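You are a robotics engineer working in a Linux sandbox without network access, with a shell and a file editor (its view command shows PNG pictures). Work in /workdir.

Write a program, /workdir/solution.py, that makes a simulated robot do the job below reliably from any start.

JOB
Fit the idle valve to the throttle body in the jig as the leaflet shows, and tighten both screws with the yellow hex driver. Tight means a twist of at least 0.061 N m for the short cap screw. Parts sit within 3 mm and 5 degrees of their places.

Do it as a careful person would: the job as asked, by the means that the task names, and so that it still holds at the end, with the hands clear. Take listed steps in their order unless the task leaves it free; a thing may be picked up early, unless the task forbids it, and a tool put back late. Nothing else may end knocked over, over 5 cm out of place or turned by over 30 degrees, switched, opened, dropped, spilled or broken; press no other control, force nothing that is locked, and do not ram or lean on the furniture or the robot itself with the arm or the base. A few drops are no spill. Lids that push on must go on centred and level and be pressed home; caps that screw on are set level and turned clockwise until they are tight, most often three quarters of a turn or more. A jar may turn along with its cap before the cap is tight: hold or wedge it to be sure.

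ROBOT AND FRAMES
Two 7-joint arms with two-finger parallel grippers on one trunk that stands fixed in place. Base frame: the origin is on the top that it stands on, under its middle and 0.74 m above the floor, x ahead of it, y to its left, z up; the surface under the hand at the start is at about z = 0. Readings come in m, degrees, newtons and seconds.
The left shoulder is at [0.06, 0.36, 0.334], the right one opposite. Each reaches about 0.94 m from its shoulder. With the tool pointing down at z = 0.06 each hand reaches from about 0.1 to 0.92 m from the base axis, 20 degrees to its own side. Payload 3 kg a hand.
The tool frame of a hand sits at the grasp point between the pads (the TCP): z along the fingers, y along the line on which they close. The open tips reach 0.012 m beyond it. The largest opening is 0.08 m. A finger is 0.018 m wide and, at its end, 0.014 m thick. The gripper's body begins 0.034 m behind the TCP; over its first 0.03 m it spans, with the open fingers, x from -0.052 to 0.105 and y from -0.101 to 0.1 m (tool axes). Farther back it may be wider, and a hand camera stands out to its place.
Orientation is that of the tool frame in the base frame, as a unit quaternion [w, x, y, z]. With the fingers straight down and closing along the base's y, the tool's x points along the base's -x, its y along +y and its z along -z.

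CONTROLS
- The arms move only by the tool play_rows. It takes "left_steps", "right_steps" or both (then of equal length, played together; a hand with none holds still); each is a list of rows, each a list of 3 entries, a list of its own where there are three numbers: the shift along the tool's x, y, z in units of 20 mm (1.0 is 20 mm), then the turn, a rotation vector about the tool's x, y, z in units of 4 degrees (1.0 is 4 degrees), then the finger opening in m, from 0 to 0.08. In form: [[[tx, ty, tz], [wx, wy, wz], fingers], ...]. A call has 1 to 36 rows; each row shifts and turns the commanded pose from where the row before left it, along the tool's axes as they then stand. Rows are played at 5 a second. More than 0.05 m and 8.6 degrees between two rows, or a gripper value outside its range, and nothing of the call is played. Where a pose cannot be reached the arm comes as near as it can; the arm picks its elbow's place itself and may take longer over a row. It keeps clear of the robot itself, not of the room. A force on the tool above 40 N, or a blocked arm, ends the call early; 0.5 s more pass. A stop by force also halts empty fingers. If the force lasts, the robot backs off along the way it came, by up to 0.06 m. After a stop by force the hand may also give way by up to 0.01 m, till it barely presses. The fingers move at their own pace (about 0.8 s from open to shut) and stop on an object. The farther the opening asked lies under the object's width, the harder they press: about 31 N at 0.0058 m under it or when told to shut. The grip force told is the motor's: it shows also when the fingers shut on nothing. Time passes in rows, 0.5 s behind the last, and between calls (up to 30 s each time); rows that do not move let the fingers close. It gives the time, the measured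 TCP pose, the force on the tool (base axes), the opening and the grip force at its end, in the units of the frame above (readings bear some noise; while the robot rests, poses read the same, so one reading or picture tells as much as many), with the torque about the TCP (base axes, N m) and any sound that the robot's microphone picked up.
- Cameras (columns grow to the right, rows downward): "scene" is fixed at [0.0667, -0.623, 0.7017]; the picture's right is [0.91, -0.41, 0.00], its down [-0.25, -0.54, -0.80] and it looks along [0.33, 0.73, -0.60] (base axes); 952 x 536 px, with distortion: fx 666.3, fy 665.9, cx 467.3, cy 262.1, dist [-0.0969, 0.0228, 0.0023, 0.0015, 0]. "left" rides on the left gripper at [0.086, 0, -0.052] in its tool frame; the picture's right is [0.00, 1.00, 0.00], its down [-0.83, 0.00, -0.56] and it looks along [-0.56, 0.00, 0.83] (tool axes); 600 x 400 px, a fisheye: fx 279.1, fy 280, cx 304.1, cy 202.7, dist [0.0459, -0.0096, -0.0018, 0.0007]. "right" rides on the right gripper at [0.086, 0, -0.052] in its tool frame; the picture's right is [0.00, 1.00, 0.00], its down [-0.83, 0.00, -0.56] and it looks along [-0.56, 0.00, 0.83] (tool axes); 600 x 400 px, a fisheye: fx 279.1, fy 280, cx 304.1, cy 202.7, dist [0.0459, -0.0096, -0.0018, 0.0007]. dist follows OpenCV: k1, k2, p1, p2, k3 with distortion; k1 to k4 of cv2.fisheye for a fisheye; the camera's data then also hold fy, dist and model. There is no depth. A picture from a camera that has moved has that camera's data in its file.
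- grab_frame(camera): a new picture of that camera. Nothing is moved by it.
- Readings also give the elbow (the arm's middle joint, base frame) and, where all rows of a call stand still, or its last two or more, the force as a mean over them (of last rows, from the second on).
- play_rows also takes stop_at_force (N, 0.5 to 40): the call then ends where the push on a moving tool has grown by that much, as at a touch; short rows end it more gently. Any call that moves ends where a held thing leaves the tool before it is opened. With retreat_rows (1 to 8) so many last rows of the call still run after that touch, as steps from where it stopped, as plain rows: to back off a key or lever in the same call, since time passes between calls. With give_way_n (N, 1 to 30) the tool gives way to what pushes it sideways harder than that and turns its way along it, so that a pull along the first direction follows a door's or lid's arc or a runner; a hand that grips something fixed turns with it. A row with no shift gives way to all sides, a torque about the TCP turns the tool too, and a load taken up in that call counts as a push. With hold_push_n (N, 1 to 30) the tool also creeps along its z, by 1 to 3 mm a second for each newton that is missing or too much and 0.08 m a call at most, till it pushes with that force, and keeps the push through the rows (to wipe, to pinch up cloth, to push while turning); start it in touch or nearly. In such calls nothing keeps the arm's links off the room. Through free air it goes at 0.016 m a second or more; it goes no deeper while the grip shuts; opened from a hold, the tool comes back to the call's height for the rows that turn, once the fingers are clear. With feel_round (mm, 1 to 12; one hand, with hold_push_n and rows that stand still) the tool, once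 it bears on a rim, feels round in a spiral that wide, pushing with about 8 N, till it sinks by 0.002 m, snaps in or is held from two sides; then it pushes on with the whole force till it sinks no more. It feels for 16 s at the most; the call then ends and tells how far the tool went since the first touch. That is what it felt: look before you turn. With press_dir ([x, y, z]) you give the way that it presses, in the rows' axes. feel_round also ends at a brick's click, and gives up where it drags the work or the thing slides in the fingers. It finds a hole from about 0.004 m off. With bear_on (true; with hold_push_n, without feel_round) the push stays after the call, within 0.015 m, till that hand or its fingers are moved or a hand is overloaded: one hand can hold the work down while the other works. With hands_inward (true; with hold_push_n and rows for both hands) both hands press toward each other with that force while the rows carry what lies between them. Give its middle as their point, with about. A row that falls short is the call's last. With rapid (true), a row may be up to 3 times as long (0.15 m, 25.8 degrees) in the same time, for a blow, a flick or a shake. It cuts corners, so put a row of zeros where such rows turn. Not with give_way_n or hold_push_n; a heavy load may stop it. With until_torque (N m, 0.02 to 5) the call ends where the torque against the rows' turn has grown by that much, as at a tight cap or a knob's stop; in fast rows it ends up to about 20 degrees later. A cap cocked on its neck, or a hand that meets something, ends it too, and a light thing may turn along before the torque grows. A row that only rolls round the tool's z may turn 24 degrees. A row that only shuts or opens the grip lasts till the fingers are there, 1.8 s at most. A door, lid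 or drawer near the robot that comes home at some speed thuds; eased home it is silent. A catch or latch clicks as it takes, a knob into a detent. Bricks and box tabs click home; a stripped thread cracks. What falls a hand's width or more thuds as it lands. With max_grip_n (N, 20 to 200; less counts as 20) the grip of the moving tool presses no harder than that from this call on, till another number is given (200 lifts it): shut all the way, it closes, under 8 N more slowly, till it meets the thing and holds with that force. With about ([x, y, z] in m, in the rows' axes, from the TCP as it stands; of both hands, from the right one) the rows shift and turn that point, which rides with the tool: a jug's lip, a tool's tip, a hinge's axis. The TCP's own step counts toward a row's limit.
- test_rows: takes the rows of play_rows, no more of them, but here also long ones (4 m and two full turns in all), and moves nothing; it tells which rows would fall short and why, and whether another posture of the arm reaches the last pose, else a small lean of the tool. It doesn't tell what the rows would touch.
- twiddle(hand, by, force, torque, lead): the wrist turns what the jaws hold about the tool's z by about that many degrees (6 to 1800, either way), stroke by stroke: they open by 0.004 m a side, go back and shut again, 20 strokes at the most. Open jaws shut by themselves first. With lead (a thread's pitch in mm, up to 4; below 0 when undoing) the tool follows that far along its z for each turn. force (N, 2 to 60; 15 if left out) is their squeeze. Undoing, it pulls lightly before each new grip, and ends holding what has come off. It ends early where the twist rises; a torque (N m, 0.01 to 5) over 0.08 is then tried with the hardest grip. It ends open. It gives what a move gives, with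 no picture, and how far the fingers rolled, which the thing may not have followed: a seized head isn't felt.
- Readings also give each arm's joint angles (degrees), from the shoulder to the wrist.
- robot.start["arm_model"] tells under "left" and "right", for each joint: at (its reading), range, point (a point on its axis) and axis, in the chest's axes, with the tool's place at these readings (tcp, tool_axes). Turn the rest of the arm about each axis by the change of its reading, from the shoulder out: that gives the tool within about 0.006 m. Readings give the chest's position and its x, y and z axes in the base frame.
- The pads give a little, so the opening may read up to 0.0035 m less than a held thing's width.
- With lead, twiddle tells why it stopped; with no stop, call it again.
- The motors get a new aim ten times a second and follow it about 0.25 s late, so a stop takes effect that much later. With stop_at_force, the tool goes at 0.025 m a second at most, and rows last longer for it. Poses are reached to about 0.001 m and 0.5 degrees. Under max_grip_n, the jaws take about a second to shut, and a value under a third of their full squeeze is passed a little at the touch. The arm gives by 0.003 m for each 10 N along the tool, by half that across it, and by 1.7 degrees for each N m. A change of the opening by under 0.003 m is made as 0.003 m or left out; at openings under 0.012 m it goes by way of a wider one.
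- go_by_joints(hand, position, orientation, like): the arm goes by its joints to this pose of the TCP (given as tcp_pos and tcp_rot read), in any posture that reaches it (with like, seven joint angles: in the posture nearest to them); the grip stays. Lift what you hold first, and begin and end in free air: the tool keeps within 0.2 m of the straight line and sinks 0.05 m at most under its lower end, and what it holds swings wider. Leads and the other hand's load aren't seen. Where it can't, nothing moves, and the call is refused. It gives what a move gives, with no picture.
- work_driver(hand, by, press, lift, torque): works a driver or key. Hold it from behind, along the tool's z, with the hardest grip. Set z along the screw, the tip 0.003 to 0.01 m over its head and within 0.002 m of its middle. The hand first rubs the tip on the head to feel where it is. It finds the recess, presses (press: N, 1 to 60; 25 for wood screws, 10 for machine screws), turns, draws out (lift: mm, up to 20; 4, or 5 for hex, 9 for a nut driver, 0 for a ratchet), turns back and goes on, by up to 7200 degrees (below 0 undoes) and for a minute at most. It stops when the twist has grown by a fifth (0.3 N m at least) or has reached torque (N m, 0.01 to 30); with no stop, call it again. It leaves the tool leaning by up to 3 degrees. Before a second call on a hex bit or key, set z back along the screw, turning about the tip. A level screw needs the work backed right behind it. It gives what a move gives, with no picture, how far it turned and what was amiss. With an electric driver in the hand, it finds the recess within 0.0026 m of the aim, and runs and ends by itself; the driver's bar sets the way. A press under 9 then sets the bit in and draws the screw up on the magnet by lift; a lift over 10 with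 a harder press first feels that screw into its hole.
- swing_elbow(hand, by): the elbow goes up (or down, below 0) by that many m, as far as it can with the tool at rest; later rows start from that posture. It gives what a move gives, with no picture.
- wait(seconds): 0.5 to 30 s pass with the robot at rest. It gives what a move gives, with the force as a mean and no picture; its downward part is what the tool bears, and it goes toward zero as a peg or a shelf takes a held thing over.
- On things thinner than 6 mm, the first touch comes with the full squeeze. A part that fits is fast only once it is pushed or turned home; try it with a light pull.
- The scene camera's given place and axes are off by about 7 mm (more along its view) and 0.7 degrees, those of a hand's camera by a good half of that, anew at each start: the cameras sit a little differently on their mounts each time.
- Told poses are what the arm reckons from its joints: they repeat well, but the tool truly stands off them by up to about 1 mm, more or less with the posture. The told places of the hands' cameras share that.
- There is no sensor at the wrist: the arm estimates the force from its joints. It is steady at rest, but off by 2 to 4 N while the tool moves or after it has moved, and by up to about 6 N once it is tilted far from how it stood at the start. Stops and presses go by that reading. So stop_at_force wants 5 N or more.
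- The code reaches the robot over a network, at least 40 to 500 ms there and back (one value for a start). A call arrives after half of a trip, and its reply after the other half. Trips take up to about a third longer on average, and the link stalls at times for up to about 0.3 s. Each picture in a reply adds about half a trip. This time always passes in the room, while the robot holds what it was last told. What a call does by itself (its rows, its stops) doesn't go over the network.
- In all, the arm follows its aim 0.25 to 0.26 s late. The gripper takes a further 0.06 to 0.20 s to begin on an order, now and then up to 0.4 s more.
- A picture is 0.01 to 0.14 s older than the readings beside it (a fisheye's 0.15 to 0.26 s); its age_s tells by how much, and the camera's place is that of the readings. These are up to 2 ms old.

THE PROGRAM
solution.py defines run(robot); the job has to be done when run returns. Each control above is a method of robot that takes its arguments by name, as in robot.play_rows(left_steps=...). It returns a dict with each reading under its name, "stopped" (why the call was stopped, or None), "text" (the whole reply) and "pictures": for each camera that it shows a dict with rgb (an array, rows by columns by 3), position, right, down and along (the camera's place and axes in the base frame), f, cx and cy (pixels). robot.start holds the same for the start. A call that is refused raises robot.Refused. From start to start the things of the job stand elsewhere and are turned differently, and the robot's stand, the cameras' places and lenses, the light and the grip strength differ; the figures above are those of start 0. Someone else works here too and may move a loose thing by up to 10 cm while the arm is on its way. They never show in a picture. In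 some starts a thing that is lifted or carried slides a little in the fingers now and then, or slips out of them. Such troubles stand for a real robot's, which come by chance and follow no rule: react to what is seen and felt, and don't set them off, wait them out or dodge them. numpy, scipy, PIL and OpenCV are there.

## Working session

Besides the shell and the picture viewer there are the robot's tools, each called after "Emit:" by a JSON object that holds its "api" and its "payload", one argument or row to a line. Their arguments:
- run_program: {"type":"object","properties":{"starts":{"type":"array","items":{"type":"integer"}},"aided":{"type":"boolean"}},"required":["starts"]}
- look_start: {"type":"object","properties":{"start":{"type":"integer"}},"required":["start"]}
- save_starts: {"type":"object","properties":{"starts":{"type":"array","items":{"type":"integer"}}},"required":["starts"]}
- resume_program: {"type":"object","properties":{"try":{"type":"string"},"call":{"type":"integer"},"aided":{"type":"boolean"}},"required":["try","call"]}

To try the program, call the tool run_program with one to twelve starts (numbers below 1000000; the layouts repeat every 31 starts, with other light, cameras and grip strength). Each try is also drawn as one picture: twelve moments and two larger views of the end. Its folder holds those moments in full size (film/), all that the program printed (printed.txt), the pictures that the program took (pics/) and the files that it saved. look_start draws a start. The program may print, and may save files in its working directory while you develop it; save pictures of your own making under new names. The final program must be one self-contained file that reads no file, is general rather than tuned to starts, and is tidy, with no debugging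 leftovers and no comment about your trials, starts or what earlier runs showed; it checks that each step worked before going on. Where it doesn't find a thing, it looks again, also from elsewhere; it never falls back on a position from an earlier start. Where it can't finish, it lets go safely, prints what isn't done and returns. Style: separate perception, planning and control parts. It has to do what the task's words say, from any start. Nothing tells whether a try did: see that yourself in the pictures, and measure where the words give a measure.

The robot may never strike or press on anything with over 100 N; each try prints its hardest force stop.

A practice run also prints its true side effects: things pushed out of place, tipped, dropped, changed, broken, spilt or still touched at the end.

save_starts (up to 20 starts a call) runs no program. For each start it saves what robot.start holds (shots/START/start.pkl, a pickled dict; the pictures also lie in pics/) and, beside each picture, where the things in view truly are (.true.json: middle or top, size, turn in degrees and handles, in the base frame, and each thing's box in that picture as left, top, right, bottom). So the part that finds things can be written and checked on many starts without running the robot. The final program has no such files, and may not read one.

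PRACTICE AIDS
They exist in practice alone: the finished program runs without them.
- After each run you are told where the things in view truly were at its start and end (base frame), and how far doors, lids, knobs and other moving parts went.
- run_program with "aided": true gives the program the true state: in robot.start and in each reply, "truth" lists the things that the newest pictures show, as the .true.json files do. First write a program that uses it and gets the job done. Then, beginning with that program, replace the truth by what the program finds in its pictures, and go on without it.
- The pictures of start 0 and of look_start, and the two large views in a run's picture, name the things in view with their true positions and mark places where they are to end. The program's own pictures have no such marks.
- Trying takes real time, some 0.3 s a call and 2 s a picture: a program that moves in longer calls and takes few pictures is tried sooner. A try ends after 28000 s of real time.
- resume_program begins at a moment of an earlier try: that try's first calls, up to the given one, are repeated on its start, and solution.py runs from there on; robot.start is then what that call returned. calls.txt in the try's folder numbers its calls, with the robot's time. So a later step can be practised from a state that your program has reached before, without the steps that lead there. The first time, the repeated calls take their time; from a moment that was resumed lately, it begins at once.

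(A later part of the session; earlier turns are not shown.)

```bash
cd /workdir && cat src/f_job.py
```

```text
# ======================================================================================
# The job: finding the parts
# ======================================================================================

def around(point, radius):
    """A point and four more round it: what a picture of something there has to show."""
    return point + np.array([0 * X, X, -X, Y, -Y]) * radius


def bearing(point, toward):
    return np.degrees(np.arctan2(*(toward - point)[1::-1]))


class Scout:
    """Takes the hands' cameras to where they see things, and enters in the scene what they show."""

    COUNTS = ((PLATE, 1), (MOTOR, 1), (SLIDE, 1), (SCREW, 2))
    CONVINCING = {"slide": 0.33, "motor": 0.25, "plate": 0.3, "screw": 0.19, "driver": 0.25}

    def __init__(self, crew):
        self.crew, self.scene, self.planner = crew, crew.scene, crew.planner
        self.mounts = {side: np.eye(4) for side in SIDES}
        self.surveys = 0

    def snap(self, arm):
        screens = [fingers(round(arm.gap, 3)).at(arm.pose), *self.crew.trunk,
                   *self.planner.bulk(replace(self.crew.other(arm.side).hand, load=None))]
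        return View(self.crew.link.picture(arm.side), arm.side, self.mounts[arm.side], screens)

    def look(self, points, distance, slant, bearings=(), arms=None):
        """A list with one view of the points, or with none if no arm gets a sight of them."""
        target = points.mean(0)
        screens = [thing for thing in self.scene.solid if thing.name == "jig" or thing.distance(points, 1).min() > MM]
        for arm in arms or self.crew.nearest(target):
            choice = self.planner.viewpoint(arm.hand, points, *eyes_round(target, distance, slant, bearings),
                                            self.crew.obstacles(arm.side, alone=True), screens + self.crew.trunk)
            if choice:
                self.crew.go_alone(choice)
                return [self.snap(arm)]
        return []

    def look_twice(self, points, distance=0.14, slant=35):
        views = self.look(points, distance, slant)
        if not views:
            raise Setback("no camera gets a sight of it")
        first = bearing(points.mean(0), views[0].eye)
        return views + self.look(points, distance, slant, (first - 95, first + 95))

    def _overview(self):
        """Views of the whole table from above, each time from other places."""
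        views, stray = [], 0.04 * min(self.surveys, 1) * heading(130 * self.surveys)
        self.surveys += 1
        for arm, ys in zip(self.crew.arms.values(), ((0.25, 0.12, 0.0), (-0.42, -0.3, -0.18))):
            for y, rolls in zip(ys, ((0, 180), (90, -90), (0, 180))):
                eye = np.array([0.27, y, 0.41]) + stray
                poses = np.array([looking(eye, eye * [1, 1, 0] + 0.03 * X, roll) for roll in rolls])
                things = self.crew.obstacles(arm.side, alone=True)
                costs = np.where(self.planner.hand_room(poses, arm.gap, things, fine=False) > 5 * MM, 0, np.inf)
                choice = self.planner.choose(arm.hand, poses[:, None], costs, things)
                if choice:
                    self.crew.go_alone(choice)
                    views.append(self.snap(arm))
        return views

    def _round_the_jig(self):
        top = around(apply(self.scene.bench, 0.107 * Z), 0.022)
        return [view for arm, way in zip(self.crew.arms.values(), (1, -1))
                for distance, slant, toward in ((0.14, 25, 180), (0.14, 40, 90), (0.22, 45, -120), (0.14, 30, 0))
                for view in self.look(top, distance, slant, [toward * way], [arm])]

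    def _low_sweep(self):
        """Closer views of the jig's base and, if that was tried before, of the whole table."""
        spots = [(apply(self.scene.bench, 0.075 * heading(way) + 0.02 * Z), [way]) for way in range(0, 360, 90)]
        if self.surveys > 2:
            spots += [(spot, []) for spot in grid((0.17, 0.42), np.arange(-0.55, 0.45, 0.19), [0.005])
                      if min(thing.distance(spot[None], 1)[0] for thing in self.scene.solid) > 0]
        return [view for spot, ways in spots for view in self.look(around(spot, 0.01), 0.2, 20, ways)]

    def _calibrate(self, views, spans):
        for side, change in calibrate(views, self.scene.fixtures, self.scene.others, spans).items():
            self.mounts[side] = self.mounts[side] @ change

    def find_fixtures(self):
        """Find the jig, the holders and the leaflet, and learn how the cameras sit on their mounts."""
        scene = self.scene
        scene.fixtures, scene.others, scene.unknown = [], [], [LOW_AIR]
        self.mounts = {side: np.eye(4) for side in SIDES}
        views = self._overview()
        (score, bench), (other_score, leaflet) = (match_footprint(views, [JIG, HOLDERS], [0]),
                                                  match_footprint(views, [LEAFLET], range(-44, 45, 2)))
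        if score < 0.5 or other_score < 0.3:
            raise Setback("the jig or the leaflet was not seen")
        leaflet = LEAFLET.at(leaflet)
        scene.fixtures, scene.others = [JIG.at(bench), HOLDERS.at(bench)], [leaflet]
        self._calibrate(views, (10, 8, 6, 4, 3))
        scene.others.append(DRIVER.at(scene.bench @ STAND))
        scene.unknown = [Thing("low air", [box((100, 1000), (-900, 900), (0, 75))])]
        views += self._round_the_jig()
        self._calibrate(views, (16, 14, 12, 10, 8, 6, 5, 4, 3))
        for side in SIDES:
            if agreement([view for view in views if view.side == side], scene.fixtures[0], scene.others) < 0.4:
                raise Setback(f"the {side} camera's pictures do not fit the jig")
        adjust(views, [leaflet], scene.fixtures, [Slack([leaflet], (20, 20, 0), (0, 0, 4))], (8, 5, 3, 2))
        scene.others = [leaflet, DRIVER.at(scene.bench @ STAND)]
        self._take_stock(views)
        scene.unknown = []

    def _take_stock(self, views):
        """Enter as loose what looks most like the parts that are not yet in their seats."""
        scene = self.scene
        scene.loose = []
        for view in views:
            view.mark_steel(scene.fixtures + scene.others)
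        for model, count in ((DRIVER, 1), *self.COUNTS):
            count -= sum(thing.name == model.name for thing in scene.others + scene.fitted)
            if count > 0:
                spots = suspects(model, views, scene.fixtures, scene.solid, (0.35, -0.1), (0.33, 0.6))[0]
                found = [examine(model, spot, views, scene.fixtures, scene.solid) for spot in spots[:4 * count + 2]]
                for score, part in sorted(found, key=lambda entry: -entry[0])[:count + 2 * (model is SCREW)]:
                    fresh = all(np.linalg.norm(part.middle - thing.middle) > 8 * MM for thing in scene.loose)
                    if fresh and score > 0.4 * self.CONVINCING[model.name]:
                        scene.loose.append(part)

    def find(self, model):
        """A part of this kind that lies about, as seen from close by."""
        for search in range(4):
            if search:
                print(f"Looking for the {model.name} again.")
                self._take_stock(self._overview() + self._low_sweep())
            for guess in [thing for thing in self.scene.loose if thing.name == model.name]:
                part = self._inspect(model, guess)
                if part:
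                    return part
        raise Impasse(f"the {model.name} was not found")

    def _inspect(self, model, guess):
        scene = self.scene
        try:
            views = self.look_twice(around(guess.middle, 4 * MM), 0.2 if model is DRIVER else 0.14)
        finally:
            scene.forget(guess)
        screens = [thing for thing in scene.solid if thing.name != model.name or thing in scene.fitted]
        for view in views:
            view.mark_steel(scene.fixtures + scene.others)
        spots = suspects(model, views, scene.fixtures, screens, guess.middle[:2], (0.03, 0.03))[0][:3]
        spots = [*spots, np.r_[guess.middle[:2], floor_under(guess.middle[None], scene.fixtures)]]
        score, part = max((examine(model, spot, views, scene.fixtures, screens) for spot in spots), key=lambda entry: entry[0])
        if score < self.CONVINCING[model.name]:
            return None
        scene.forget(part)
        scene.loose.insert(0, part)
        if model is SLIDE:
            part.pose = self._hole_up(part, views, screens)
        return part

    def _hole_up(self, slide, views, screens):
        """The slide's pose with its z toward the end that has the hole."""
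        toward = bearing(0 * Z, slide.pose[:3, 2])
        for way in (toward, toward + 180, toward + 90):
            if abs(hole_seen(slide, views, screens)) < 0.12:
                slant = 60 if abs(slide.pose[2, 2]) < 0.5 else 15
                views = views + self.look(around(slide.middle, 4 * MM), 0.14, slant, [way])
        vote = hole_seen(slide, views, screens)
        if not vote:
            raise Setback("neither end of the slide was seen")
        return slide.pose if vote > 0 else slide.pose @ shift(SLIDE.bounds[1][2] * Z) @ turn(X, 180)

    def last_look(self, arm, part):
        """How far a part lies from where it was thought to be, seen by the hand that is about to take it."""
        views, screens = [self.snap(arm)], [thing for thing in self.scene.solid if thing is not part]
        views[0].mark_steel(self.scene.fixtures)
        if views[0].sees(part.shell(3 * MM), screens).mean() < 0.5:
            return 0 * Z
        steps = np.arange(-3, 3.1, 0.5) * MM
        seen = best_match([part], views, screens, grid(steps, steps, [0]))[0]
        adjust(views, [seen], screens, [Slack([seen], 1.5, 1)], (3, 2))
        if likeness(seen, views, screens)[0] < 0.6 * self.CONVINCING[part.name]:
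            self.scene.forget(part)
            raise Setback(f"the {part.name} is no longer there")
        return (seen.middle - part.middle) * [1, 1, 0]

    def at_seat(self, model, seat):
        """The part as it is in its seat or stuck just over it, or None."""
        scene, part = self.scene, model.at(seat.pose)
        if model is SLIDE:
            views = self.look_twice(around(seat.axis(seat.mouth + MM), 4 * MM), slant=15)
            register(views, scene.fixtures, scene.fitted, scene.others)
            return part if slide_in_bore(part, views) else None
        scene.forget(part)
        target = seat.axis(seat.mouth + 8 * MM)
        scene.loose.append(part)
        try:
            views = self.look_twice(around(target, 2 * MM), 0.2 if model is DRIVER else 0.14, 45)
        finally:
            scene.loose.remove(part)
        part, score = find_seated(part, seat.mouth - seat.pose[2, 3], views, scene.fixtures, scene.fitted, scene.others)
        return part if score > 0.8 * self.CONVINCING[model.name] else None

    def post_watcher(self, arm, target, poses):
        """Bring the other camera to where it sees the target across the line of sight of the arm's own."""
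        watcher, there = self.crew.other(arm.side), arm.holding(shift(target) @ frame(arm.held.pose[:3, :3]))
        eyes, costs = eyes_round(target, 0.14, 66)
        sights = unit(eyes - target)
        costs += 4 * (sights @ unit(apply(there, CAMERA[:3, 3]) - target)) ** 2 + 1.5 * (1 - np.abs(sights @ there[:3, 1]))
        choice = self.planner.viewpoint(watcher.hand, around(target, 4 * MM), eyes, costs,
                                        self.crew.obstacles(watcher.side) + self.planner.sweep(arm.hand, poses),
                                        self.scene.solid + self.planner.sweep(arm.hand, [there]))
        if choice:
            with contextlib.suppress(Setback):
                self.crew.travel(choice)

    def gauge(self, arm, doubt=1.2):
        """Measure the held part against the fixtures, and enter how it sits in the hand."""
        scene = self.scene
        views = [self.snap(each) for each in self.crew.arms.values() if not self.crew.parked(each.side)]
        held, score = find_held(arm.held, arm.pose, views, scene.fixtures, scene.fitted, scene.others, doubt)
        if score > 0.2:
            arm.load = held.at(inverse(arm.pose) @ held.pose)


# ======================================================================================
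# The job: fitting the parts
# ======================================================================================

ATTEMPTS = 10
HOVER = 0.012           # how far over its seat's mouth a held part is measured


def ring(radius, count=6, first=0):
    """Level shifts round a circle."""
    return [radius * MM * heading(first + 360 * k / count) for k in range(count)]


class Fitter:
    """Takes parts from where they lie to their seats."""

    def __init__(self, crew, scout):
        self.crew, self.scout, self.scene, self.planner = crew, scout, crew.scene, crew.planner
        self.picked = None      # the tool's pose at the last pick
        self.stand = None       # the driver's seat

    def install(self, model, seats, tried=None):
        """Get a part of this kind into one of the seats. It may already be in the one that was tried."""
        for _ in range(ATTEMPTS):
            try:
                part = tried and self.scout.at_seat(model, tried)
                if part and tried.holds(part):
                    return tried.home(part)
                if part:
                    print(f"The {model.name} is not home in its seat.")
                    self.scene.loose.insert(0, part)
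                tried, part = None, part or self.scout.find(model)
                plan = self.plan(part, NECKS[model.name], seats) or self._plan_to_free(part)
                arm = self.pick(part, plan)
                seat, way = self.choose_seat(arm, plan.seats)
                tried = seat if seat.guided else None
                self.place(arm, seat, way)
            except Setback as setback:
                print(f"Setback with the {model.name}: {setback}")
                self.recover()
        raise Impasse(f"the {model.name} could not be put in its seat")

    def _obstacles(self, arm, part):
        return [thing for thing in self.crew.obstacles(arm.side, alone=True) if thing is not part]

    def plan(self, part, necks, seats):
        line = apply(part.pose, np.outer(np.linspace(0, part.bounds[1][2], 5), Z))
        floors = set(floor_under(line, self.scene.fixtures))
        plans = [self.planner.transfer(arm.hand, part, necks, floors, seats, self._obstacles(arm, part))
                 for arm in self.crew.arms.values()]
        return min(filter(None, plans), key=lambda plan: plan.cost, default=None)

    def _plan_to_free(self, part):
        """A plan that lays a part on the open table, because it cannot be fitted from the way it lies."""
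        arms = self.crew.nearest(part.middle)
        things = self._obstacles(arms[0], part)
        if part.pose[2, 2] < -0.9:
            lying = part.at(part.pose @ turn(Y, 90))
            plan = self.plan(part, NECKS[part.name], spare_seats(lying, arms[0].side, things, range(0, 360, 180)))
< truncated lines 280-283 >
...one)
        if not plan:
            self.scene.forget(part)
            raise Setback("no hand gets at it")
        print(f"Moving the {part.name} to the open table first.")
        return plan

    def pick(self, part, plan):
        arm, (above, end) = self.crew.arms[plan.pick.side], plan.pick.poses
        arm.grip(plan.opening)
        self.crew.go_alone(plan.pick)
        try:
            arm.feel(raised(end, 0.035), force=10, pace=5 * MM)
            end = shift(0.7 * self.scout.last_look(arm, part)) @ end
            arm.move(raised(end, 0.03))
            arm.feel(raised(end, 0.012), force=8, pace=4 * MM)
            if arm.feel(end, force=8, pace=2 * MM) > 1.8 * MM:
                raise Setback("the fingers met something on their way down")
            arm.grip(0)
            if not plan.widths[0] < arm.gap < plan.widths[1]:
                gap = arm.gap
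                arm.grip(plan.opening)
                raise Setback(f"the fingers closed to {gap / MM:.1f} mm")
            self.picked, arm.load = end, part.at(plan.grip)
            self.scene.forget(part)
            arm.move(raised(end, 0.02), pace=5 * MM)
        finally:
            arm.rise_to(above[2, 3])
        if arm.gap < plan.widths[0] - MM:
            raise Setback("it has shifted in the fingers")
        return arm

    def choose_seat(self, arm, seats):
        placing = self.planner.placing(arm.hand, arm.load.pose, arm.gap + MM, seats, self._obstacles(arm, None))
        if not placing:
            raise Setback("the hand does not get to the seat")
        return placing

    def place(self, arm, seat, way):
        self.crew.go_alone(way)
        try:
            if seat.guided:
                self.scout.post_watcher(arm, seat.axis(seat.mouth + HOVER), way.poses)
                self._insert(arm, seat)
            else:
                arm.feel(raised(way.poses[1], 0.015), pace=5 * MM)
                arm.feel(way.poses[1])
                self.scene.loose.insert(0, arm.held)
            arm.load = None
            arm.grip(min(max(arm.gap + MM + RELEASE, 0.014), WIDE_OPEN))
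            arm.move(raised(arm.aim, 0.015), pace=4 * MM)
        finally:
            arm.rise_to(way.poses[0][2, 3])

    def _insert(self, arm, seat):
        """Line the held part up by sight and lower it by touch; where it catches, lift it and try just beside."""
        def holding_at(point):
            return arm.holding(frame(seat.pose[:3, :3], point))

        hover = seat.mouth + HOVER
        for doubt, nudges in ((1.2, ring(0, 2)), (1.0, ring(0, 1) + ring(1.1)), (1.0, ring(0, 1) + ring(2.2, 10))):
            arm.feel(holding_at(seat.axis(hover)), force=8, pace=4 * MM)
            self.scout.gauge(arm, doubt)
            release = seat.release(arm.load.pose)[2, 3]
            if self.planner.hand_room([holding_at(seat.axis(release + MM))], arm.gap, self.scene.solid)[0] < 0:
                raise Setback("it has shifted too far in the fingers")
            arm.move(holding_at(seat.axis(arm.held.pose[2, 3])), pace=2 * MM)
            caught, pressing = seat.mouth + MM, 2 * MM if release < seat.pose[2, 3] + 0.1 * MM else 0
            for nudge in nudges:
                arm.feel(holding_at(seat.axis(caught) + 2 * MM * Z + nudge), force=8, pace=3 * MM)
                arm.feel(raised(arm.aim, release - pressing - arm.held.pose[2, 3]))
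                caught = arm.held.pose[2, 3]
                if caught < release + 1.8 * MM:
                    return
                arm.move(raised(arm.aim, 2 * MM))
            arm.rise_to(arm.aim[2, 3] + hover - arm.held.pose[2, 3])
        raise Setback("it did not go in")

    def _way_back(self, arm):
        """Where a held thing can be put down: the driver in its stand, a part on the table as it was taken."""
        taken = arm.load.at(self.picked @ arm.load.pose)
        if taken.name != "driver":
            return spare_seats(taken, arm.side, self._obstacles(arm, None))
        if taken.pose[2, 2] < 0.9:
            return [self.stand]
        return [replace(self.stand, pose=aligned(Z, self.stand.pose[:3, 3], taken.pose[:3, 0]), spins=range(1))]

    def recover(self):
        """Put down what is held, and take both hands out of the way."""
        for arm, _ in itertools.product(self.crew.arms.values(), range(3)):
            if arm.load:
                try:
                    self.crew.park(self.crew.other(arm.side).side)
                    self.place(arm, *self.choose_seat(arm, self._way_back(arm)))
                except Setback as setback:
                    print(f"Setback in putting it down: {setback}")
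        self.crew.park_both()
        if any(arm.load for arm in self.crew.arms.values()):
            raise Impasse("what is held could not be put down")


# ======================================================================================
# The job: tightening the screws
# ======================================================================================

class Tightener:
    """Turns a screw with the held driver, stroke by stroke, until it is tight.

    The tool points straight down. Its yaw counts clockwise from where the wrist is wound right back.
    """

    STROKE = 240            # degrees: four flats of the hexagon, so that the key fits again after it
    PLAY = 4                # degrees between the key and the recess
    RECESS = 3 * MM
    STOP_TORQUE, PROOF_TORQUE = 0.3, 0.18

    def __init__(self, fitter, arm, screw):
        self.fitter, self.scout, self.arm, self.screw = fitter, fitter.scout, arm, screw
        self.head = self.seat_on(screw).pose[:3, 3]     # the middle of its top
        self.bias = 0 * X       # by how much the arm's reckoning is off at this place
        self.wound = None       # the tool's axes at no yaw
        self.nudge, self.yaw = 0 * X, 0     # with which the key last went in

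    @staticmethod
    def seat_on(screw):
        top = apply(screw.pose, SCREW.bounds[1][2] * Z)
        return Seat(shift(top), top[2])

    @property
    def depth(self):
        """How far the key's tip is below the top of the head."""
        return self.head[2] - self.arm.held.pose[2, 3]

    def _over_head(self, height, yaw, nudge=0 * X):
        place = self.head + height * Z + nudge - self.bias
        return frame(self.wound, place) @ turn(Z, yaw) @ shift(-self.arm.load.pose[:3, 3])

    def _lifted(self, height):
        """The aim, raised so that the key's tip is at least that far over the head."""
        tip = (self.arm.aim @ self.arm.load.pose)[2, 3]
        return raised(self.arm.aim, max(0, self.head[2] + height - tip))

    def _offset_load(self, vector):
        self.arm.load = self.arm.load.at(inverse(self.arm.pose) @ shift(vector) @ self.arm.held.pose)

    def _gauge(self, doubt=1.2):
        self._offset_load(self.bias)
        self.scout.gauge(self.arm, doubt)
        self._offset_load(-self.bias)
        if angle(self.arm.load.pose[:3, 2], -Z) > 3.5:
            raise Setback("the driver has swung in the fingers")

    def _line_up(self):
        """Wind the wrist back, and measure the key's tip at two opposite yaws."""
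        arm, chain = self.arm, self.fitter.planner.chains[self.arm.side]
        clockwise = np.sign(chain.axes[6] @ chain.tool[:3, 2])
        slack = np.degrees(np.abs(arm.hand.posture[6] - (chain.low if clockwise > 0 else chain.high)[6]))
        self.wound = (aligned(-Z, 0 * Z, arm.aim[:3, 0]) @ turn(Z, -slack))[:3, :3]
        arm.roll(180 - slack)
        turns = [self._over_head(height, yaw) for height in (0.045, -0.01) for yaw in range(0, 360, 45)]
        self.scout.post_watcher(arm, self.head + HOVER * Z, turns)
        arm.feel(self._over_head(HOVER, 180), force=8, pace=4 * MM)
        self._gauge()
        tip = arm.load.pose[:3, 3]
        arm.roll(-180)
        self._gauge()
        self.bias = arm.pose[:3, :3] @ (arm.load.pose[:3, 3] - tip) / 2 * [1, 1, 0]
        self._offset_load(-self.bias)

    def _feel_head(self):
        """Find the head's height by a touch on its rim."""
        outward = 2.6 * MM * unit((self.head - self.fitter.scene.bench[:3, 3]) * [1, 1, 0])
        self.arm.move(self._lifted(4 * MM), self._over_head(4 * MM, self.yaw, outward), pace=3 * MM)
        if self.arm.feel(raised(self.arm.aim, -11 * MM), force=5) < MM:
            raise Setback("the key did not meet the head")
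        self.head[2] -= self.depth

    def _enter(self):
        """Dab the key on the head, a little turned or shifted each time, until it sinks into the recess."""
        for count, nudge in enumerate([self.nudge] + ring(0, 1) + ring(0.9) + ring(0, 1) + ring(1.8, 10)):
            if count in (1, 8):
                self.arm.move(self._lifted(HOVER), pace=4 * MM)
                self._gauge(doubt=1.0)
                self._feel_head()
            for turned in (0, 0, 10, -10, 20, -20, 30)[count > 0:]:
                yaw = (self.yaw + turned + 5 * (count % 2)) % 60
                above = self._over_head(3 * MM, yaw, nudge)
                self.arm.move(self._lifted(3 * MM), above, raised(above, -5.3 * MM), pace=2 * MM)
                if self.depth > 1.2 * MM:
                    self.nudge, self.yaw = 0.7 * nudge, yaw
                    return
        raise Setback("the key found no recess")

    def _proves_tight(self, idle):
        """Turn on by a few degrees, and tell whether the screw stands the torque."""
        for _ in range(6):
            self.arm.roll(3)
            if self.arm.twisting - idle >= self.PROOF_TORQUE:
                self.arm.roll(-4)
                return True
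        return False

    def _stroke(self):
        """Turn the screw by one stroke, and wind back. Tells whether it has come tight instead."""
        arm = self.arm
        idle = arm.twisting
        stopped = arm.roll(self.STROKE + self.PLAY, hold_push_n=5, until_torque=self.STOP_TORQUE)
        if self.depth > self.RECESS + 2.5 * MM:
            raise Setback("the key went down beside the head")
        self.head[2] -= self.depth - self.RECESS * (self.depth > 0.6 * self.RECESS)
        if stopped and self._proves_tight(idle):
            return True
        across, along = arm.aim[:3, 0] @ self.wound[:, 1::-1]
        yaw = (np.degrees(np.arctan2(across, along)) + 10) % 360 - 10
        self.yaw = (yaw - self.PLAY) % 60
        arm.move(self._lifted(4 * MM) @ turn(Z, -3), pace=3 * MM)
        arm.roll(self.yaw - yaw + 3)
        return False

    def tighten(self):
        _, way = self.fitter.choose_seat(self.arm, [self.seat_on(self.screw)])
        self.fitter.crew.go_alone(way)
        try:
            self._line_up()
            self._feel_head()
            for _ in range(24):
                self._enter()
                if self._stroke():
                    break
            else:
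                raise Setback("the screw turns without coming tight")
            if self.head[2] > PLATE_TOP + 7 * MM:
                raise Setback("the screw has stuck with its head above the plate")
        finally:
            self.screw.pose = raised(self.screw.pose, self.head[2] - self.seat_on(self.screw).mouth)
            self.arm.rise_to(way.poses[0][2, 3])


# ======================================================================================
# The job: its steps
# ======================================================================================

class Job:
    STEPS = ["finding the jig", "fitting the slide", "fitting the motor", "fitting the plate", "putting in the screws",
             "tightening the screws", "putting the driver back"]

    def __init__(self, robot):
        self.scene = Scene()
        self.crew = Crew(Link(robot), self.scene)
        self.scout = Scout(self.crew)
        self.fitter = Fitter(self.crew, self.scout)

    def _seat(self, height, mouth, **more):
        return Seat(raised(self.scene.bench, height * MM), mouth * MM, **more)

    def find_jig(self):
        for _ in range(4):
            try:
                self.crew.park_both()
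                self.scout.find_fixtures()
                self.fitter.stand = Seat(self.scene.bench @ STAND, STAND_TOP, spins=range(0, 360, 60))
                return
            except Setback as setback:
                print(f"Setback with the jig: {setback}")
        raise Impasse("the jig was not found")

    def fit_slide(self):
        slide = self.fitter.install(SLIDE, [self._seat(70, BOSS_TOP, brim=BOSS_TOP * MM)])
        self.scene.fitted.append(slide)

    def fit_motor(self):
        self.scene.fitted.append(self.fitter.install(MOTOR, [self._seat(BOSS_TOP - 14.2, BOSS_TOP)]))

    def fit_plate(self):
        seat = self._seat(POST_TOP, BOSS_TOP + 45.6, spins=range(90, 360, 180))
        self.scene.fitted.append(self.fitter.install(PLATE, [seat]))

    def put_in_screws(self):
        seats = [Seat(self.scene.bench @ shift(np.array([0, y, 97.5]) * MM), PLATE_TOP, PLATE_TOP, entry=self.scene.fitted[-1])
                 for y in (-POST_Y, POST_Y)]
        while seats:
            screw = self.fitter.install(SCREW, seats)
            self.scene.fitted.append(screw)
            seats = [seat for seat in seats if not seat.holds(screw)]

    def _stow_driver(self):
        """The driver as it is seen in its stand. If it is elsewhere, it is put there."""
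        driver = self.fitter.install(DRIVER, [self.fitter.stand], tried=self.fitter.stand)
        self.scene.others.append(driver)
        return driver

    def _take_driver(self, screw):
        driver = self._stow_driver()
        plan = self.fitter.plan(driver, [WORKING_GRIP], [Tightener.seat_on(screw)])
        if not plan:
            raise Setback("no hand gets at the driver")
        return self.fitter.pick(driver, plan)

    def tighten_screws(self):
        screws = [part for part in self.scene.fitted if part.name == "screw"]
        for _ in range(ATTEMPTS):
            try:
                arm = next((arm for arm in self.crew.arms.values() if arm.load), None) or self._take_driver(screws[0])
                while screws:
                    Tightener(self.fitter, arm, screws[0]).tighten()
                    screws.pop(0)
                return
            except Setback as setback:
                print(f"Setback with the driver: {setback}")
                self.fitter.recover()
        raise Impasse("a screw could not be tightened")

    def put_driver_back(self):
        self.fitter.recover()
        self._stow_driver()

    def run(self):
        actions = [self.find_jig, self.fit_slide, self.fit_motor, self.fit_plate, self.put_in_screws,
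                   self.tighten_screws, self.put_driver_back]
        for count, action in enumerate(actions):
            try:
                action()
            except Impasse as impasse:
                print(f"Giving up: {impasse}. Not done: {', '.join(self.STEPS[count:])}.")
                break
            print(f"Done: {self.STEPS[count]}.")
        self.crew.park_both()


def run(robot):
    Job(robot).run()
```

```bash
cd /workdir && grep -v -E "^\[c[0-9]+ t[0-9]+ r[0-9]+\]   (move|roll|feel|grip)" runs/029_start47/log.txt | cut -c1-200 | head -130
```

```text
[c186 t0 r1] PRINT Done: finding the jig.
[c186 t0 r1] PRINT Done: fitting the slide.
[c186 t0 r1] PRINT Done: fitting the motor.
[c186 t0 r1] PRINT Done: fitting the plate.
[c187 t382 r3]    travel right [242. -30.  74.] cost 0.7 [ 38.  13.  18. 146.  11.  42. -75.] off 1 1.4s
[c189 t385 r5]    travel right [181.   5.  70.] cost 1.1 [ 49.  23.  22. 133. -11.  62. -77.] off 2 1.1s
[c190 t385 r7]    examine screw 0.54 [-132.  108.    3.] tilt 85 2
[c190 t385 r7]    examine screw 0.54 [-132.  108.    3.] tilt 85 2
[c190 t385 r7] inspect screw [-141.4   111.79    2.27] ax[ 52.6 -22.1   4.9] x67 6s
[c190 t385 r10] plan screw ('left', 'cost 5.9', 'open 20', 'grip', array([-20.2 ,   0.  ,  10.91]), 'lean -84', 'tilt 1', 'pickcost 1.5') 3s
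[c194 t397 r16]    travel right [ 300. -520.  380.] cost 1.3 [-24. -51.  -7. 154.  -6.  77. -58.] off 1 3.1s
[c197 t403 r19]    travel left [238. -71. 123.] cost 1.5 [  24.   12.   41.  143.  -15.   29. -125.] off 1 3.2s
[c199 t407 r22] last look [0.08 0.59 0.  ] like 0.52
[c205 t418 r30] seat [ 0.  24.1 97.5] ax[-0.   0.  57.3] x60 cost 4.5 0s
[c207 t424 r37]    travel left [ 365. -143.  186.] cost 4.5 [ 26.  28.  15. 123.  92.  74.  29.] off 1 6.7s
[c208 t430 r43]    travel right [ 374. -260.  129.] cost 3.2 [ -4.  19.  -1. 138.  40.  86.  83.] off 0 5.5s
[c211 t434 r50] held screw like 0.48 views 2 at [ -0.4   23.39 122.58] ax[-0.3 -0.1 57.3] x60 change [ 0.23  0.08  1.15  0.02 -0.27  0.01] 1.0s
[c222 t449 r67] held screw like 0.51 views 2 at [  0.09  22.49 121.85] ax[-0.2  0.3 57.3] x60 change [ 0.07 -0.25  0.77 -0.04  0.35  0.  ] 0.9s
[c233 t470 r84]    travel left [300. 520. 380.] cost 1.0 [-30. -51.  -3. 154.  -2.  76. -31.] off 0 2.6s
[c235 t476 r87]    travel right [ 404. -143.  184.] cost 1.1 [ 11.   3.  11. 139.  27.  65. -73.] off 8 3.6s
[c237 t479 r90]    travel right [369. -90. 169.] cost 0.8 [ 30.  18.  15. 122. -10.  85. -84.] off 0 1.2s
[c238 t479 r92] seated screw like 0.44 at [-0.16 23.97 98.12] ax[-0.1 -0.1 57.3] x60 0.4s
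[c240 t484 r95]    travel right [ 406. -277.   80.] cost 0.8 [   7.    7.    6.  153.    6.   36. -110.] off 1 2.6s
[c242 t487 r99]    travel right [ 417. -298.   82.] cost 1.9 [  5.   4.   7. 160.  46.  17. -79.] off 1 1.5s
[c243 t487 r101]    examine screw 0.58 [  36. -127.    4.] tilt 81 2
[c243 t487 r101]    examine screw 0.58 [  36. -127.    4.] tilt 81 2
[c243 t487 r101] inspect screw [  28.83 -120.      2.78] ax[ 40.2 -39.9   8.5] x45 9s
[c243 t487 r104] plan screw ('right', 'cost 6.9', 'open 20', 'grip', array([18.2 ,  0.  , 15.26]), 'lean 70', 'tilt 11', 'pickcost 2.2') 2s
[c246 t498 r109]    travel right [ 404. -310.  124.] cost 2.2 [  6.  -5.   1. 160.  17.  33.  36.] off 1 3.1s
[c248 t502 r113] last look [ 0.46 -0.64  0.  ] like 0.43
[c254 t514 r121] seat [  0.  -24.1  97.5] ax[-0.   0.  57.3] x120 cost 4.8 0s
[c255 t516 r123]   raised go_by_joints was refused: it found no way there; nothing moved
[c255 t516 r123] REFUSED right [3.5, -26.1, 0.8, 154.6, 10.3, 59.5, 43.2] [-5.6, 5.5, 4.4, 147.9, 53.6, 84.7, -157.1] other [-30.0, -51.0, -3.0, 154.0, -2.0, 76.0, -31.0] [ 404. -311.  264.] [ 364. -2
[c259 t525 r132]    travel right [ 364. -206.  187.] cost 4.8 [  -4.    5.    3.  148.   54.   85. -157.] off 2 11.4s
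[c264 t534 r142]    travel left [ 300. -165.  161.] cost 3.2 [  47.   24.   33.  127.  -95.   66. -135.] off 0 8.6s
[c267 t538 r148] held screw like 0.44 views 2 at [ -4.39 -15.49 125.81] ax[ 15.9 -28.1  47.3] x120 change [ 10.93  -0.62   4.59  -0.1  -34.36  -0.03] 1.1s
[c277 t561 r166]    travel left [300. 520. 380.] cost 1.0 [-30. -51.  -3. 154.  -2.  76. -31.] off 0 5.6s
[c278 t563 r167]    travel right [ 405. -191.  184.] cost 0.6 [ 11.   0.   5. 141.  24.  67. -77.] off 4 1.2s
[c280 t566 r170]    travel right [ 361. -101.  161.] cost 0.9 [ 31.  19.  13. 122.  -9.  87. -73.] off 1 1.2s
[c281 t566 r172] seated screw like 0.10 at [  0.62 -22.39  95.88] ax[-0.1 -0.1 57.3] x120 0.4s
[c284 t573 r176]    travel right [ 236. -187.   32.] cost 3.1 [ 46.  17.  18. 161. -66.  54.  -5.] off 1 3.4s
[c291 t591 r189]    travel right [ 378. -258.   84.] cost 4.2 [ -1.  10.   2. 153.  54.  54. -61.] off 1 10.9s
[c292 t591 r191]    examine screw 0.00 [-50. -18.   3.] tilt 85 2
[c292 t591 r191]    examine screw 0.05 [-55.  15.   3.] tilt 84 2
[c292 t591 r192]    examine screw 0.00 [-27. -16.  16.] tilt 84 2
[c292 t591 r192]    examine screw 0.00 [-26. -16.  16.] tilt 83 2
[c292 t591 r192] inspect screw None 21s
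[c296 t602 r198]    travel right [139. -11.  50.] cost 4.7 [ 45.  20.  18. 146.  40.  48.  -4.] off 3 5.4s
[c298 t603 r200]    travel right [139. -11.  50.] cost 11.3 [ 45.  20.  18. 146.  40.  48.  -3.] off 0 0.7s
[c299 t603 r202]    examine screw 0.25 [-346.  126.    3.] tilt 84 2
[c299 t603 r202]    examine screw 0.00 [-329.  133.    3.] tilt 84 2
[c299 t603 r202] inspect screw [-355.66  122.77    2.38] ax[54.4 17.   6.1] x107 9s
[c299 t603 r202] plan screw None 0s
[c299 t603 r211]   raised no hand gets at it
[c299 t603 r211] PRINT Setback with the screw: no hand gets at it
[c302 t620 r219]    travel right [ 300. -520.  380.] cost 1.3 [-24. -51.  -8. 154.  -6.  77. -58.] off 1 8.2s
[c302 t620 r219] PRINT Looking for the screw again.
[c303 t622 r220]    travel left [307. 281. 332.] cost 1.1 [  4. -40.   9. 153.   9.  88.   8.] off 0 1.0s
[c305 t624 r223]    travel left [250.  94. 327.] cost 0.9 [ 39. -29.  22. 145.  -6.  81. -31.] off 0 1.2s
[c307 t627 r226]    travel left [307.  31. 332.] cost 1.0 [ 25. -16.  20. 134.  20.  77.  37.] off 1 1.4s
[c310 t631 r229]    travel left [300. 520. 380.] cost 1.0 [-30. -51.  -3. 154.  -3.  76. -31.] off 0 2.1s
[c311 t633 r230]    travel right [ 307. -389.  332.] cost 1.1 [-13. -42.   6. 154.   2.  88.  -9.] off 1 1.2s
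[c313 t636 r233]    travel right [ 250. -212.  327.] cost 1.6 [ 39. -49.  12. 160. -11.  84. -41.] off 0 1.4s
[c315 t639 r235]    travel right [ 307. -149.  332.] cost 1.1 [ 20. -30.  13. 145.  16.  82.  25.] off 1 1.3s
[c317 t643 r240]    travel right [ 449. -126.  140.] cost 0.8 [ 24.  12.  11. 133. -18.  55. -75.] off 2 3.3s
[c319 t647 r243]    travel right [338. -14. 115.] cost 0.8 [ 54.  21.   8. 126. -31.  70. -41.] off 1 1.4s
[c321 t650 r247]    travel right [ 259. -106.  127.] cost 1.5 [ 56.  -1.   7. 155. -31.  54.  13.] off 2 1.5s
[c325 t656 r252]    travel right [ 412. -255.  140.] cost 0.6 [ 13.   1.   0. 148.  10.  53. -38.] off 1 3.3s
[c326 t656 r258]    examine screw 0.27 [ 77. -49.   4.] tilt 84 10
[c326 t656 r259]    examine screw 0.00 [ -9. 188.   3.] tilt 84 10
[c326 t656 r259]    examine screw 0.11 [-335.  222.    4.] tilt 84 10
[c326 t656 r259]    examine screw 0.06 [143. 248.   4.] tilt 84 10
[c326 t656 r260]    examine screw 0.03 [145. 201.   4.] tilt 80 10
[c326 t656 r260]    examine screw 0.05 [-18. 673.   3.] tilt 85 10
[c326 t656 r260] stock [('screw', [437.0, -224.0, 4.0]), ('screw', [25.0, 47.0, 4.0])] 7s
[c327 t666 r265]    travel right [ 475. -252.   69.] cost 0.9 [  1.  16.   8. 144.  49.  35. -47.] off 0 4.4s
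[c330 t671 r270]    travel right [ 426. -201.  109.] cost 1.7 [   5.   11.   13.  140.   16.   52. -141.] off 2 2.7s
[c331 t671 r271]    examine screw 0.26 [ 77. -49.   4.] tilt 81 2
[c331 t671 r272]    examine screw 0.00 [ 59. -75.   3.] tilt 85 2
[c331 t671 r273]    examine screw 0.00 [ 62. -30.   4.] tilt 84 2
[c331 t671 r273]    examine screw 0.26 [ 77. -49.   4.] tilt 81 2
[c331 t671 r273] inspect screw [ 75.96 -59.52   2.5 ] ax[ 6.5 56.3  8.7] x173 13s
[c331 t671 r274] plan screw None 0s
[c331 t671 r287] PRINT Moving the screw to the open table first.
[c331 t671 r287] plan screw ('right', 'cost 3.1', 'open 56', 'grip', array([  3.69, -10.27,  11.24]), 'lean 19', 'tilt 5', 'pickcost 3.1') 14s
[c334 t696 r298]    travel right [ 441. -240.  123.] cost 3.1 [ 15.   1.   2. 153.   4.  31.  17.] off 1 3.1s
[c336 t700 r301] last look [ 0.14  0.36 -0.  ] like 0.29
[c342 t711 r309] seat [-170.2   133.83    3.07] ax[-56.3   6.5   8.7] x-97 cost 1.8 0s
[c345 t715 r313]    travel right [180. -36. 101.] cost 1.8 [ 43.  -1.  27. 162.  -3.  24. -15.] off 1 4.3s
[c352 t733 r326]    travel right [189.  10.  68.] cost 0.7 [ 43.  20.  23. 137.   4.  52. -63.] off 1 2.3s
[c354 t736 r329]    travel right [228. -28.  68.] cost 1.6 [ 40.  11.  18. 153.  42.  30. -24.] off 3 1.3s
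[c355 t736 r331]    examine screw 0.46 [-180.  135.    4.] tilt 82 2
[c355 t736 r331]    examine screw 0.47 [-180.  135.    4.] tilt 82 2
[c355 t736 r331] inspect screw [-169.8   134.89    2.51] ax[-56.6   2.4   8.4] x-93 7s
[c355 t736 r332] plan screw None 1s
[c355 t736 r339] PRINT Moving the screw to the open table first.
[c355 t736 r339] plan screw ('left', 'cost 2.4', 'open 26', 'grip', array([ 4.65,  7.7 , 10.14]), 'lean 77', 'tilt 0', 'pickcost 2.4') 7s
[c359 t752 r346]    travel right [ 300. -520.  380.] cost 1.3 [-24. -51.  -8. 154.  -6.  77. -58.] off 1 2.8s
[c362 t757 r349]    travel left [181. -37. 123.] cost 2.4 [ -7.  11.  75. 152. -25.  27. -43.] off 0 2.7s
[c364 t761 r352] last look [0.63 0.26 0.  ] like 0.50
[c370 t772 r360] seat [  9.78 394.62   3.07] ax[-56.6   2.4   8.4] x-93 cost 3.3 0s
[c371 t775 r363]    travel left [362. 222. 100.] cost 3.3 [-79.  23.  90. 164. -56.  28. -71.] off 1 2.9s
[c377 t792 r374]    travel left [404. 189.  65.] cost 0.7 [  0.  21.  21. 137.   3.  55. -61.] off 0 1.9s
[c379 t795 r377]    travel left [335. 181.  71.] cost 1.2 [  37.    8.    2.  154.  -31.   42. -105.] off 2 1.3s
[c380 t795 r379]    examine screw 0.45 [  1. 395.   4.] tilt 83 2
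[c380 t795 r379]    examine screw 0.46 [  1. 395.   4.] tilt 82 2
[c380 t795 r379] inspect screw [  8.43 401.59   2.58] ax[-42.5 -37.7   7.6] x-48 7s
[c380 t795 r381] plan screw ('right', 'cost 5.9', 'open 20', 'grip', array([-17.2 ,   0.  ,  15.76]), 'lean -70', 'tilt 12', 'pickcost 1.6') 2s
[c383 t803 r385]    travel left [300. 520. 380.] cost 1.0 [-30. -51.  -3. 154.  -2.  76. -31.] off 0 1.9s
[c386 t810 r388]    travel right [354. 213. 124.] cost 1.6 [ 59.  29.   4. 115. -14.  25.  33.] off 0 3.5s
[c388 t814 r391] last look [ 0.84 -0.79 -0.  ] like 0.57
[c394 t824 r398] seat [  0.  -24.1  97.5] ax[-0.   0.  57.3] x-60 cost 3.5 0s
[c398 t831 r404]    travel right [ 365. -207.  187.] cost 3.5 [ -1.   6.  -0. 148.  54.  85.  22.] off 1 6.2s
[c403 t841 r414]    travel left [ 299. -165.  161.] cost 3.4 [  47.   24.   32.  127.  -95.   66. -135.] off 0 8.8s
[c406 t844 r420] held screw like 0.30 views 2 at [  0.34 -24.67 122.01] ax[-0.1  0.1 57.3] x-60 change [ 0.12  0.65  0.31 -0.06 -0.07  0.  ] 1.0s
[c420 t871 r440]    travel left [300. 520. 380.] cost 1.0 [-30. -51.  -3. 154.  -2.  76. -31.] off 0 5.6s
[c421 t874 r441]    travel right [ 413. -214.  176.] cost 0.8 [  4.   1.   6. 143.  34.  66. -58.] off 4 1.5s
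[c423 t876 r444]    travel right [ 378. -111.  177.] cost 0.9 [ 31.  16.   6. 122.   2.  87. -83.] off 2 1.2s
[c424 t876 r446] seated screw like 0.55 at [  0.09 -24.4   98.36] ax[ 0.2  0.3 57.3] x-60 0.4s
[c424 t876 r446] PRINT Done: putting in the screws.
[c427 t882 r449]    travel right [ 487. -438.  155.] cost 0.5 [ -0.  21.  -9. 118.  -0.  83. -90.] off 1 2.9s
[c429 t886 r452]    travel right [ 410. -507.  166.] cost 0.8 [-13.   1. -20. 145.  30.  61. -71.] off 1 1.4s
[c430 t886 r454] seated driver like 0.68 at [  40.29 -260.34    4.97] ax[-0.2 -0.  57.3] x91 0.5s
[c430 t886 r454] plan driver ('right', 'cost 5.3', 'open 39', 'grip', array([ -0. ,   0. , 124.5]), 'lean -0', 'tilt 0', 'pickcost 3.8') 0s
[c432 t891 r457]    travel right [ 400. -435.  239.] cost 3.8 [ 27. -36. -42. 160. -30.  52. -80.] off 1 1.3s
[c434 t895 r460] last look [-1.37  0.94  0.  ] like 0.66
[c440 t907 r468] seat [ -0.    24.1  118.34] ax[-0.  -0.  57.3] x75 cost 1.4 0s
[c442 t911 r472]    travel right [ 360. -151.  290.] cost 1.4 [ 19. -31.  16. 154.  10.  55. -48.] off 1 4.0s
[c445 t918 r480]    travel left [370. -58.  98.] cost 2.8 [ 26.  27.  12. 131.  83.  58.  -4.] off 1 5.1s
[c448 t920 r486] held driver like 0.62 views 2 at [  0.85  24.38 130.63] ax[-0.2 -0.3 57.3] x49 change [ 0.55 -0.38  0.28 -0.2  -0.27 -0.1 ] 1.3s
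```

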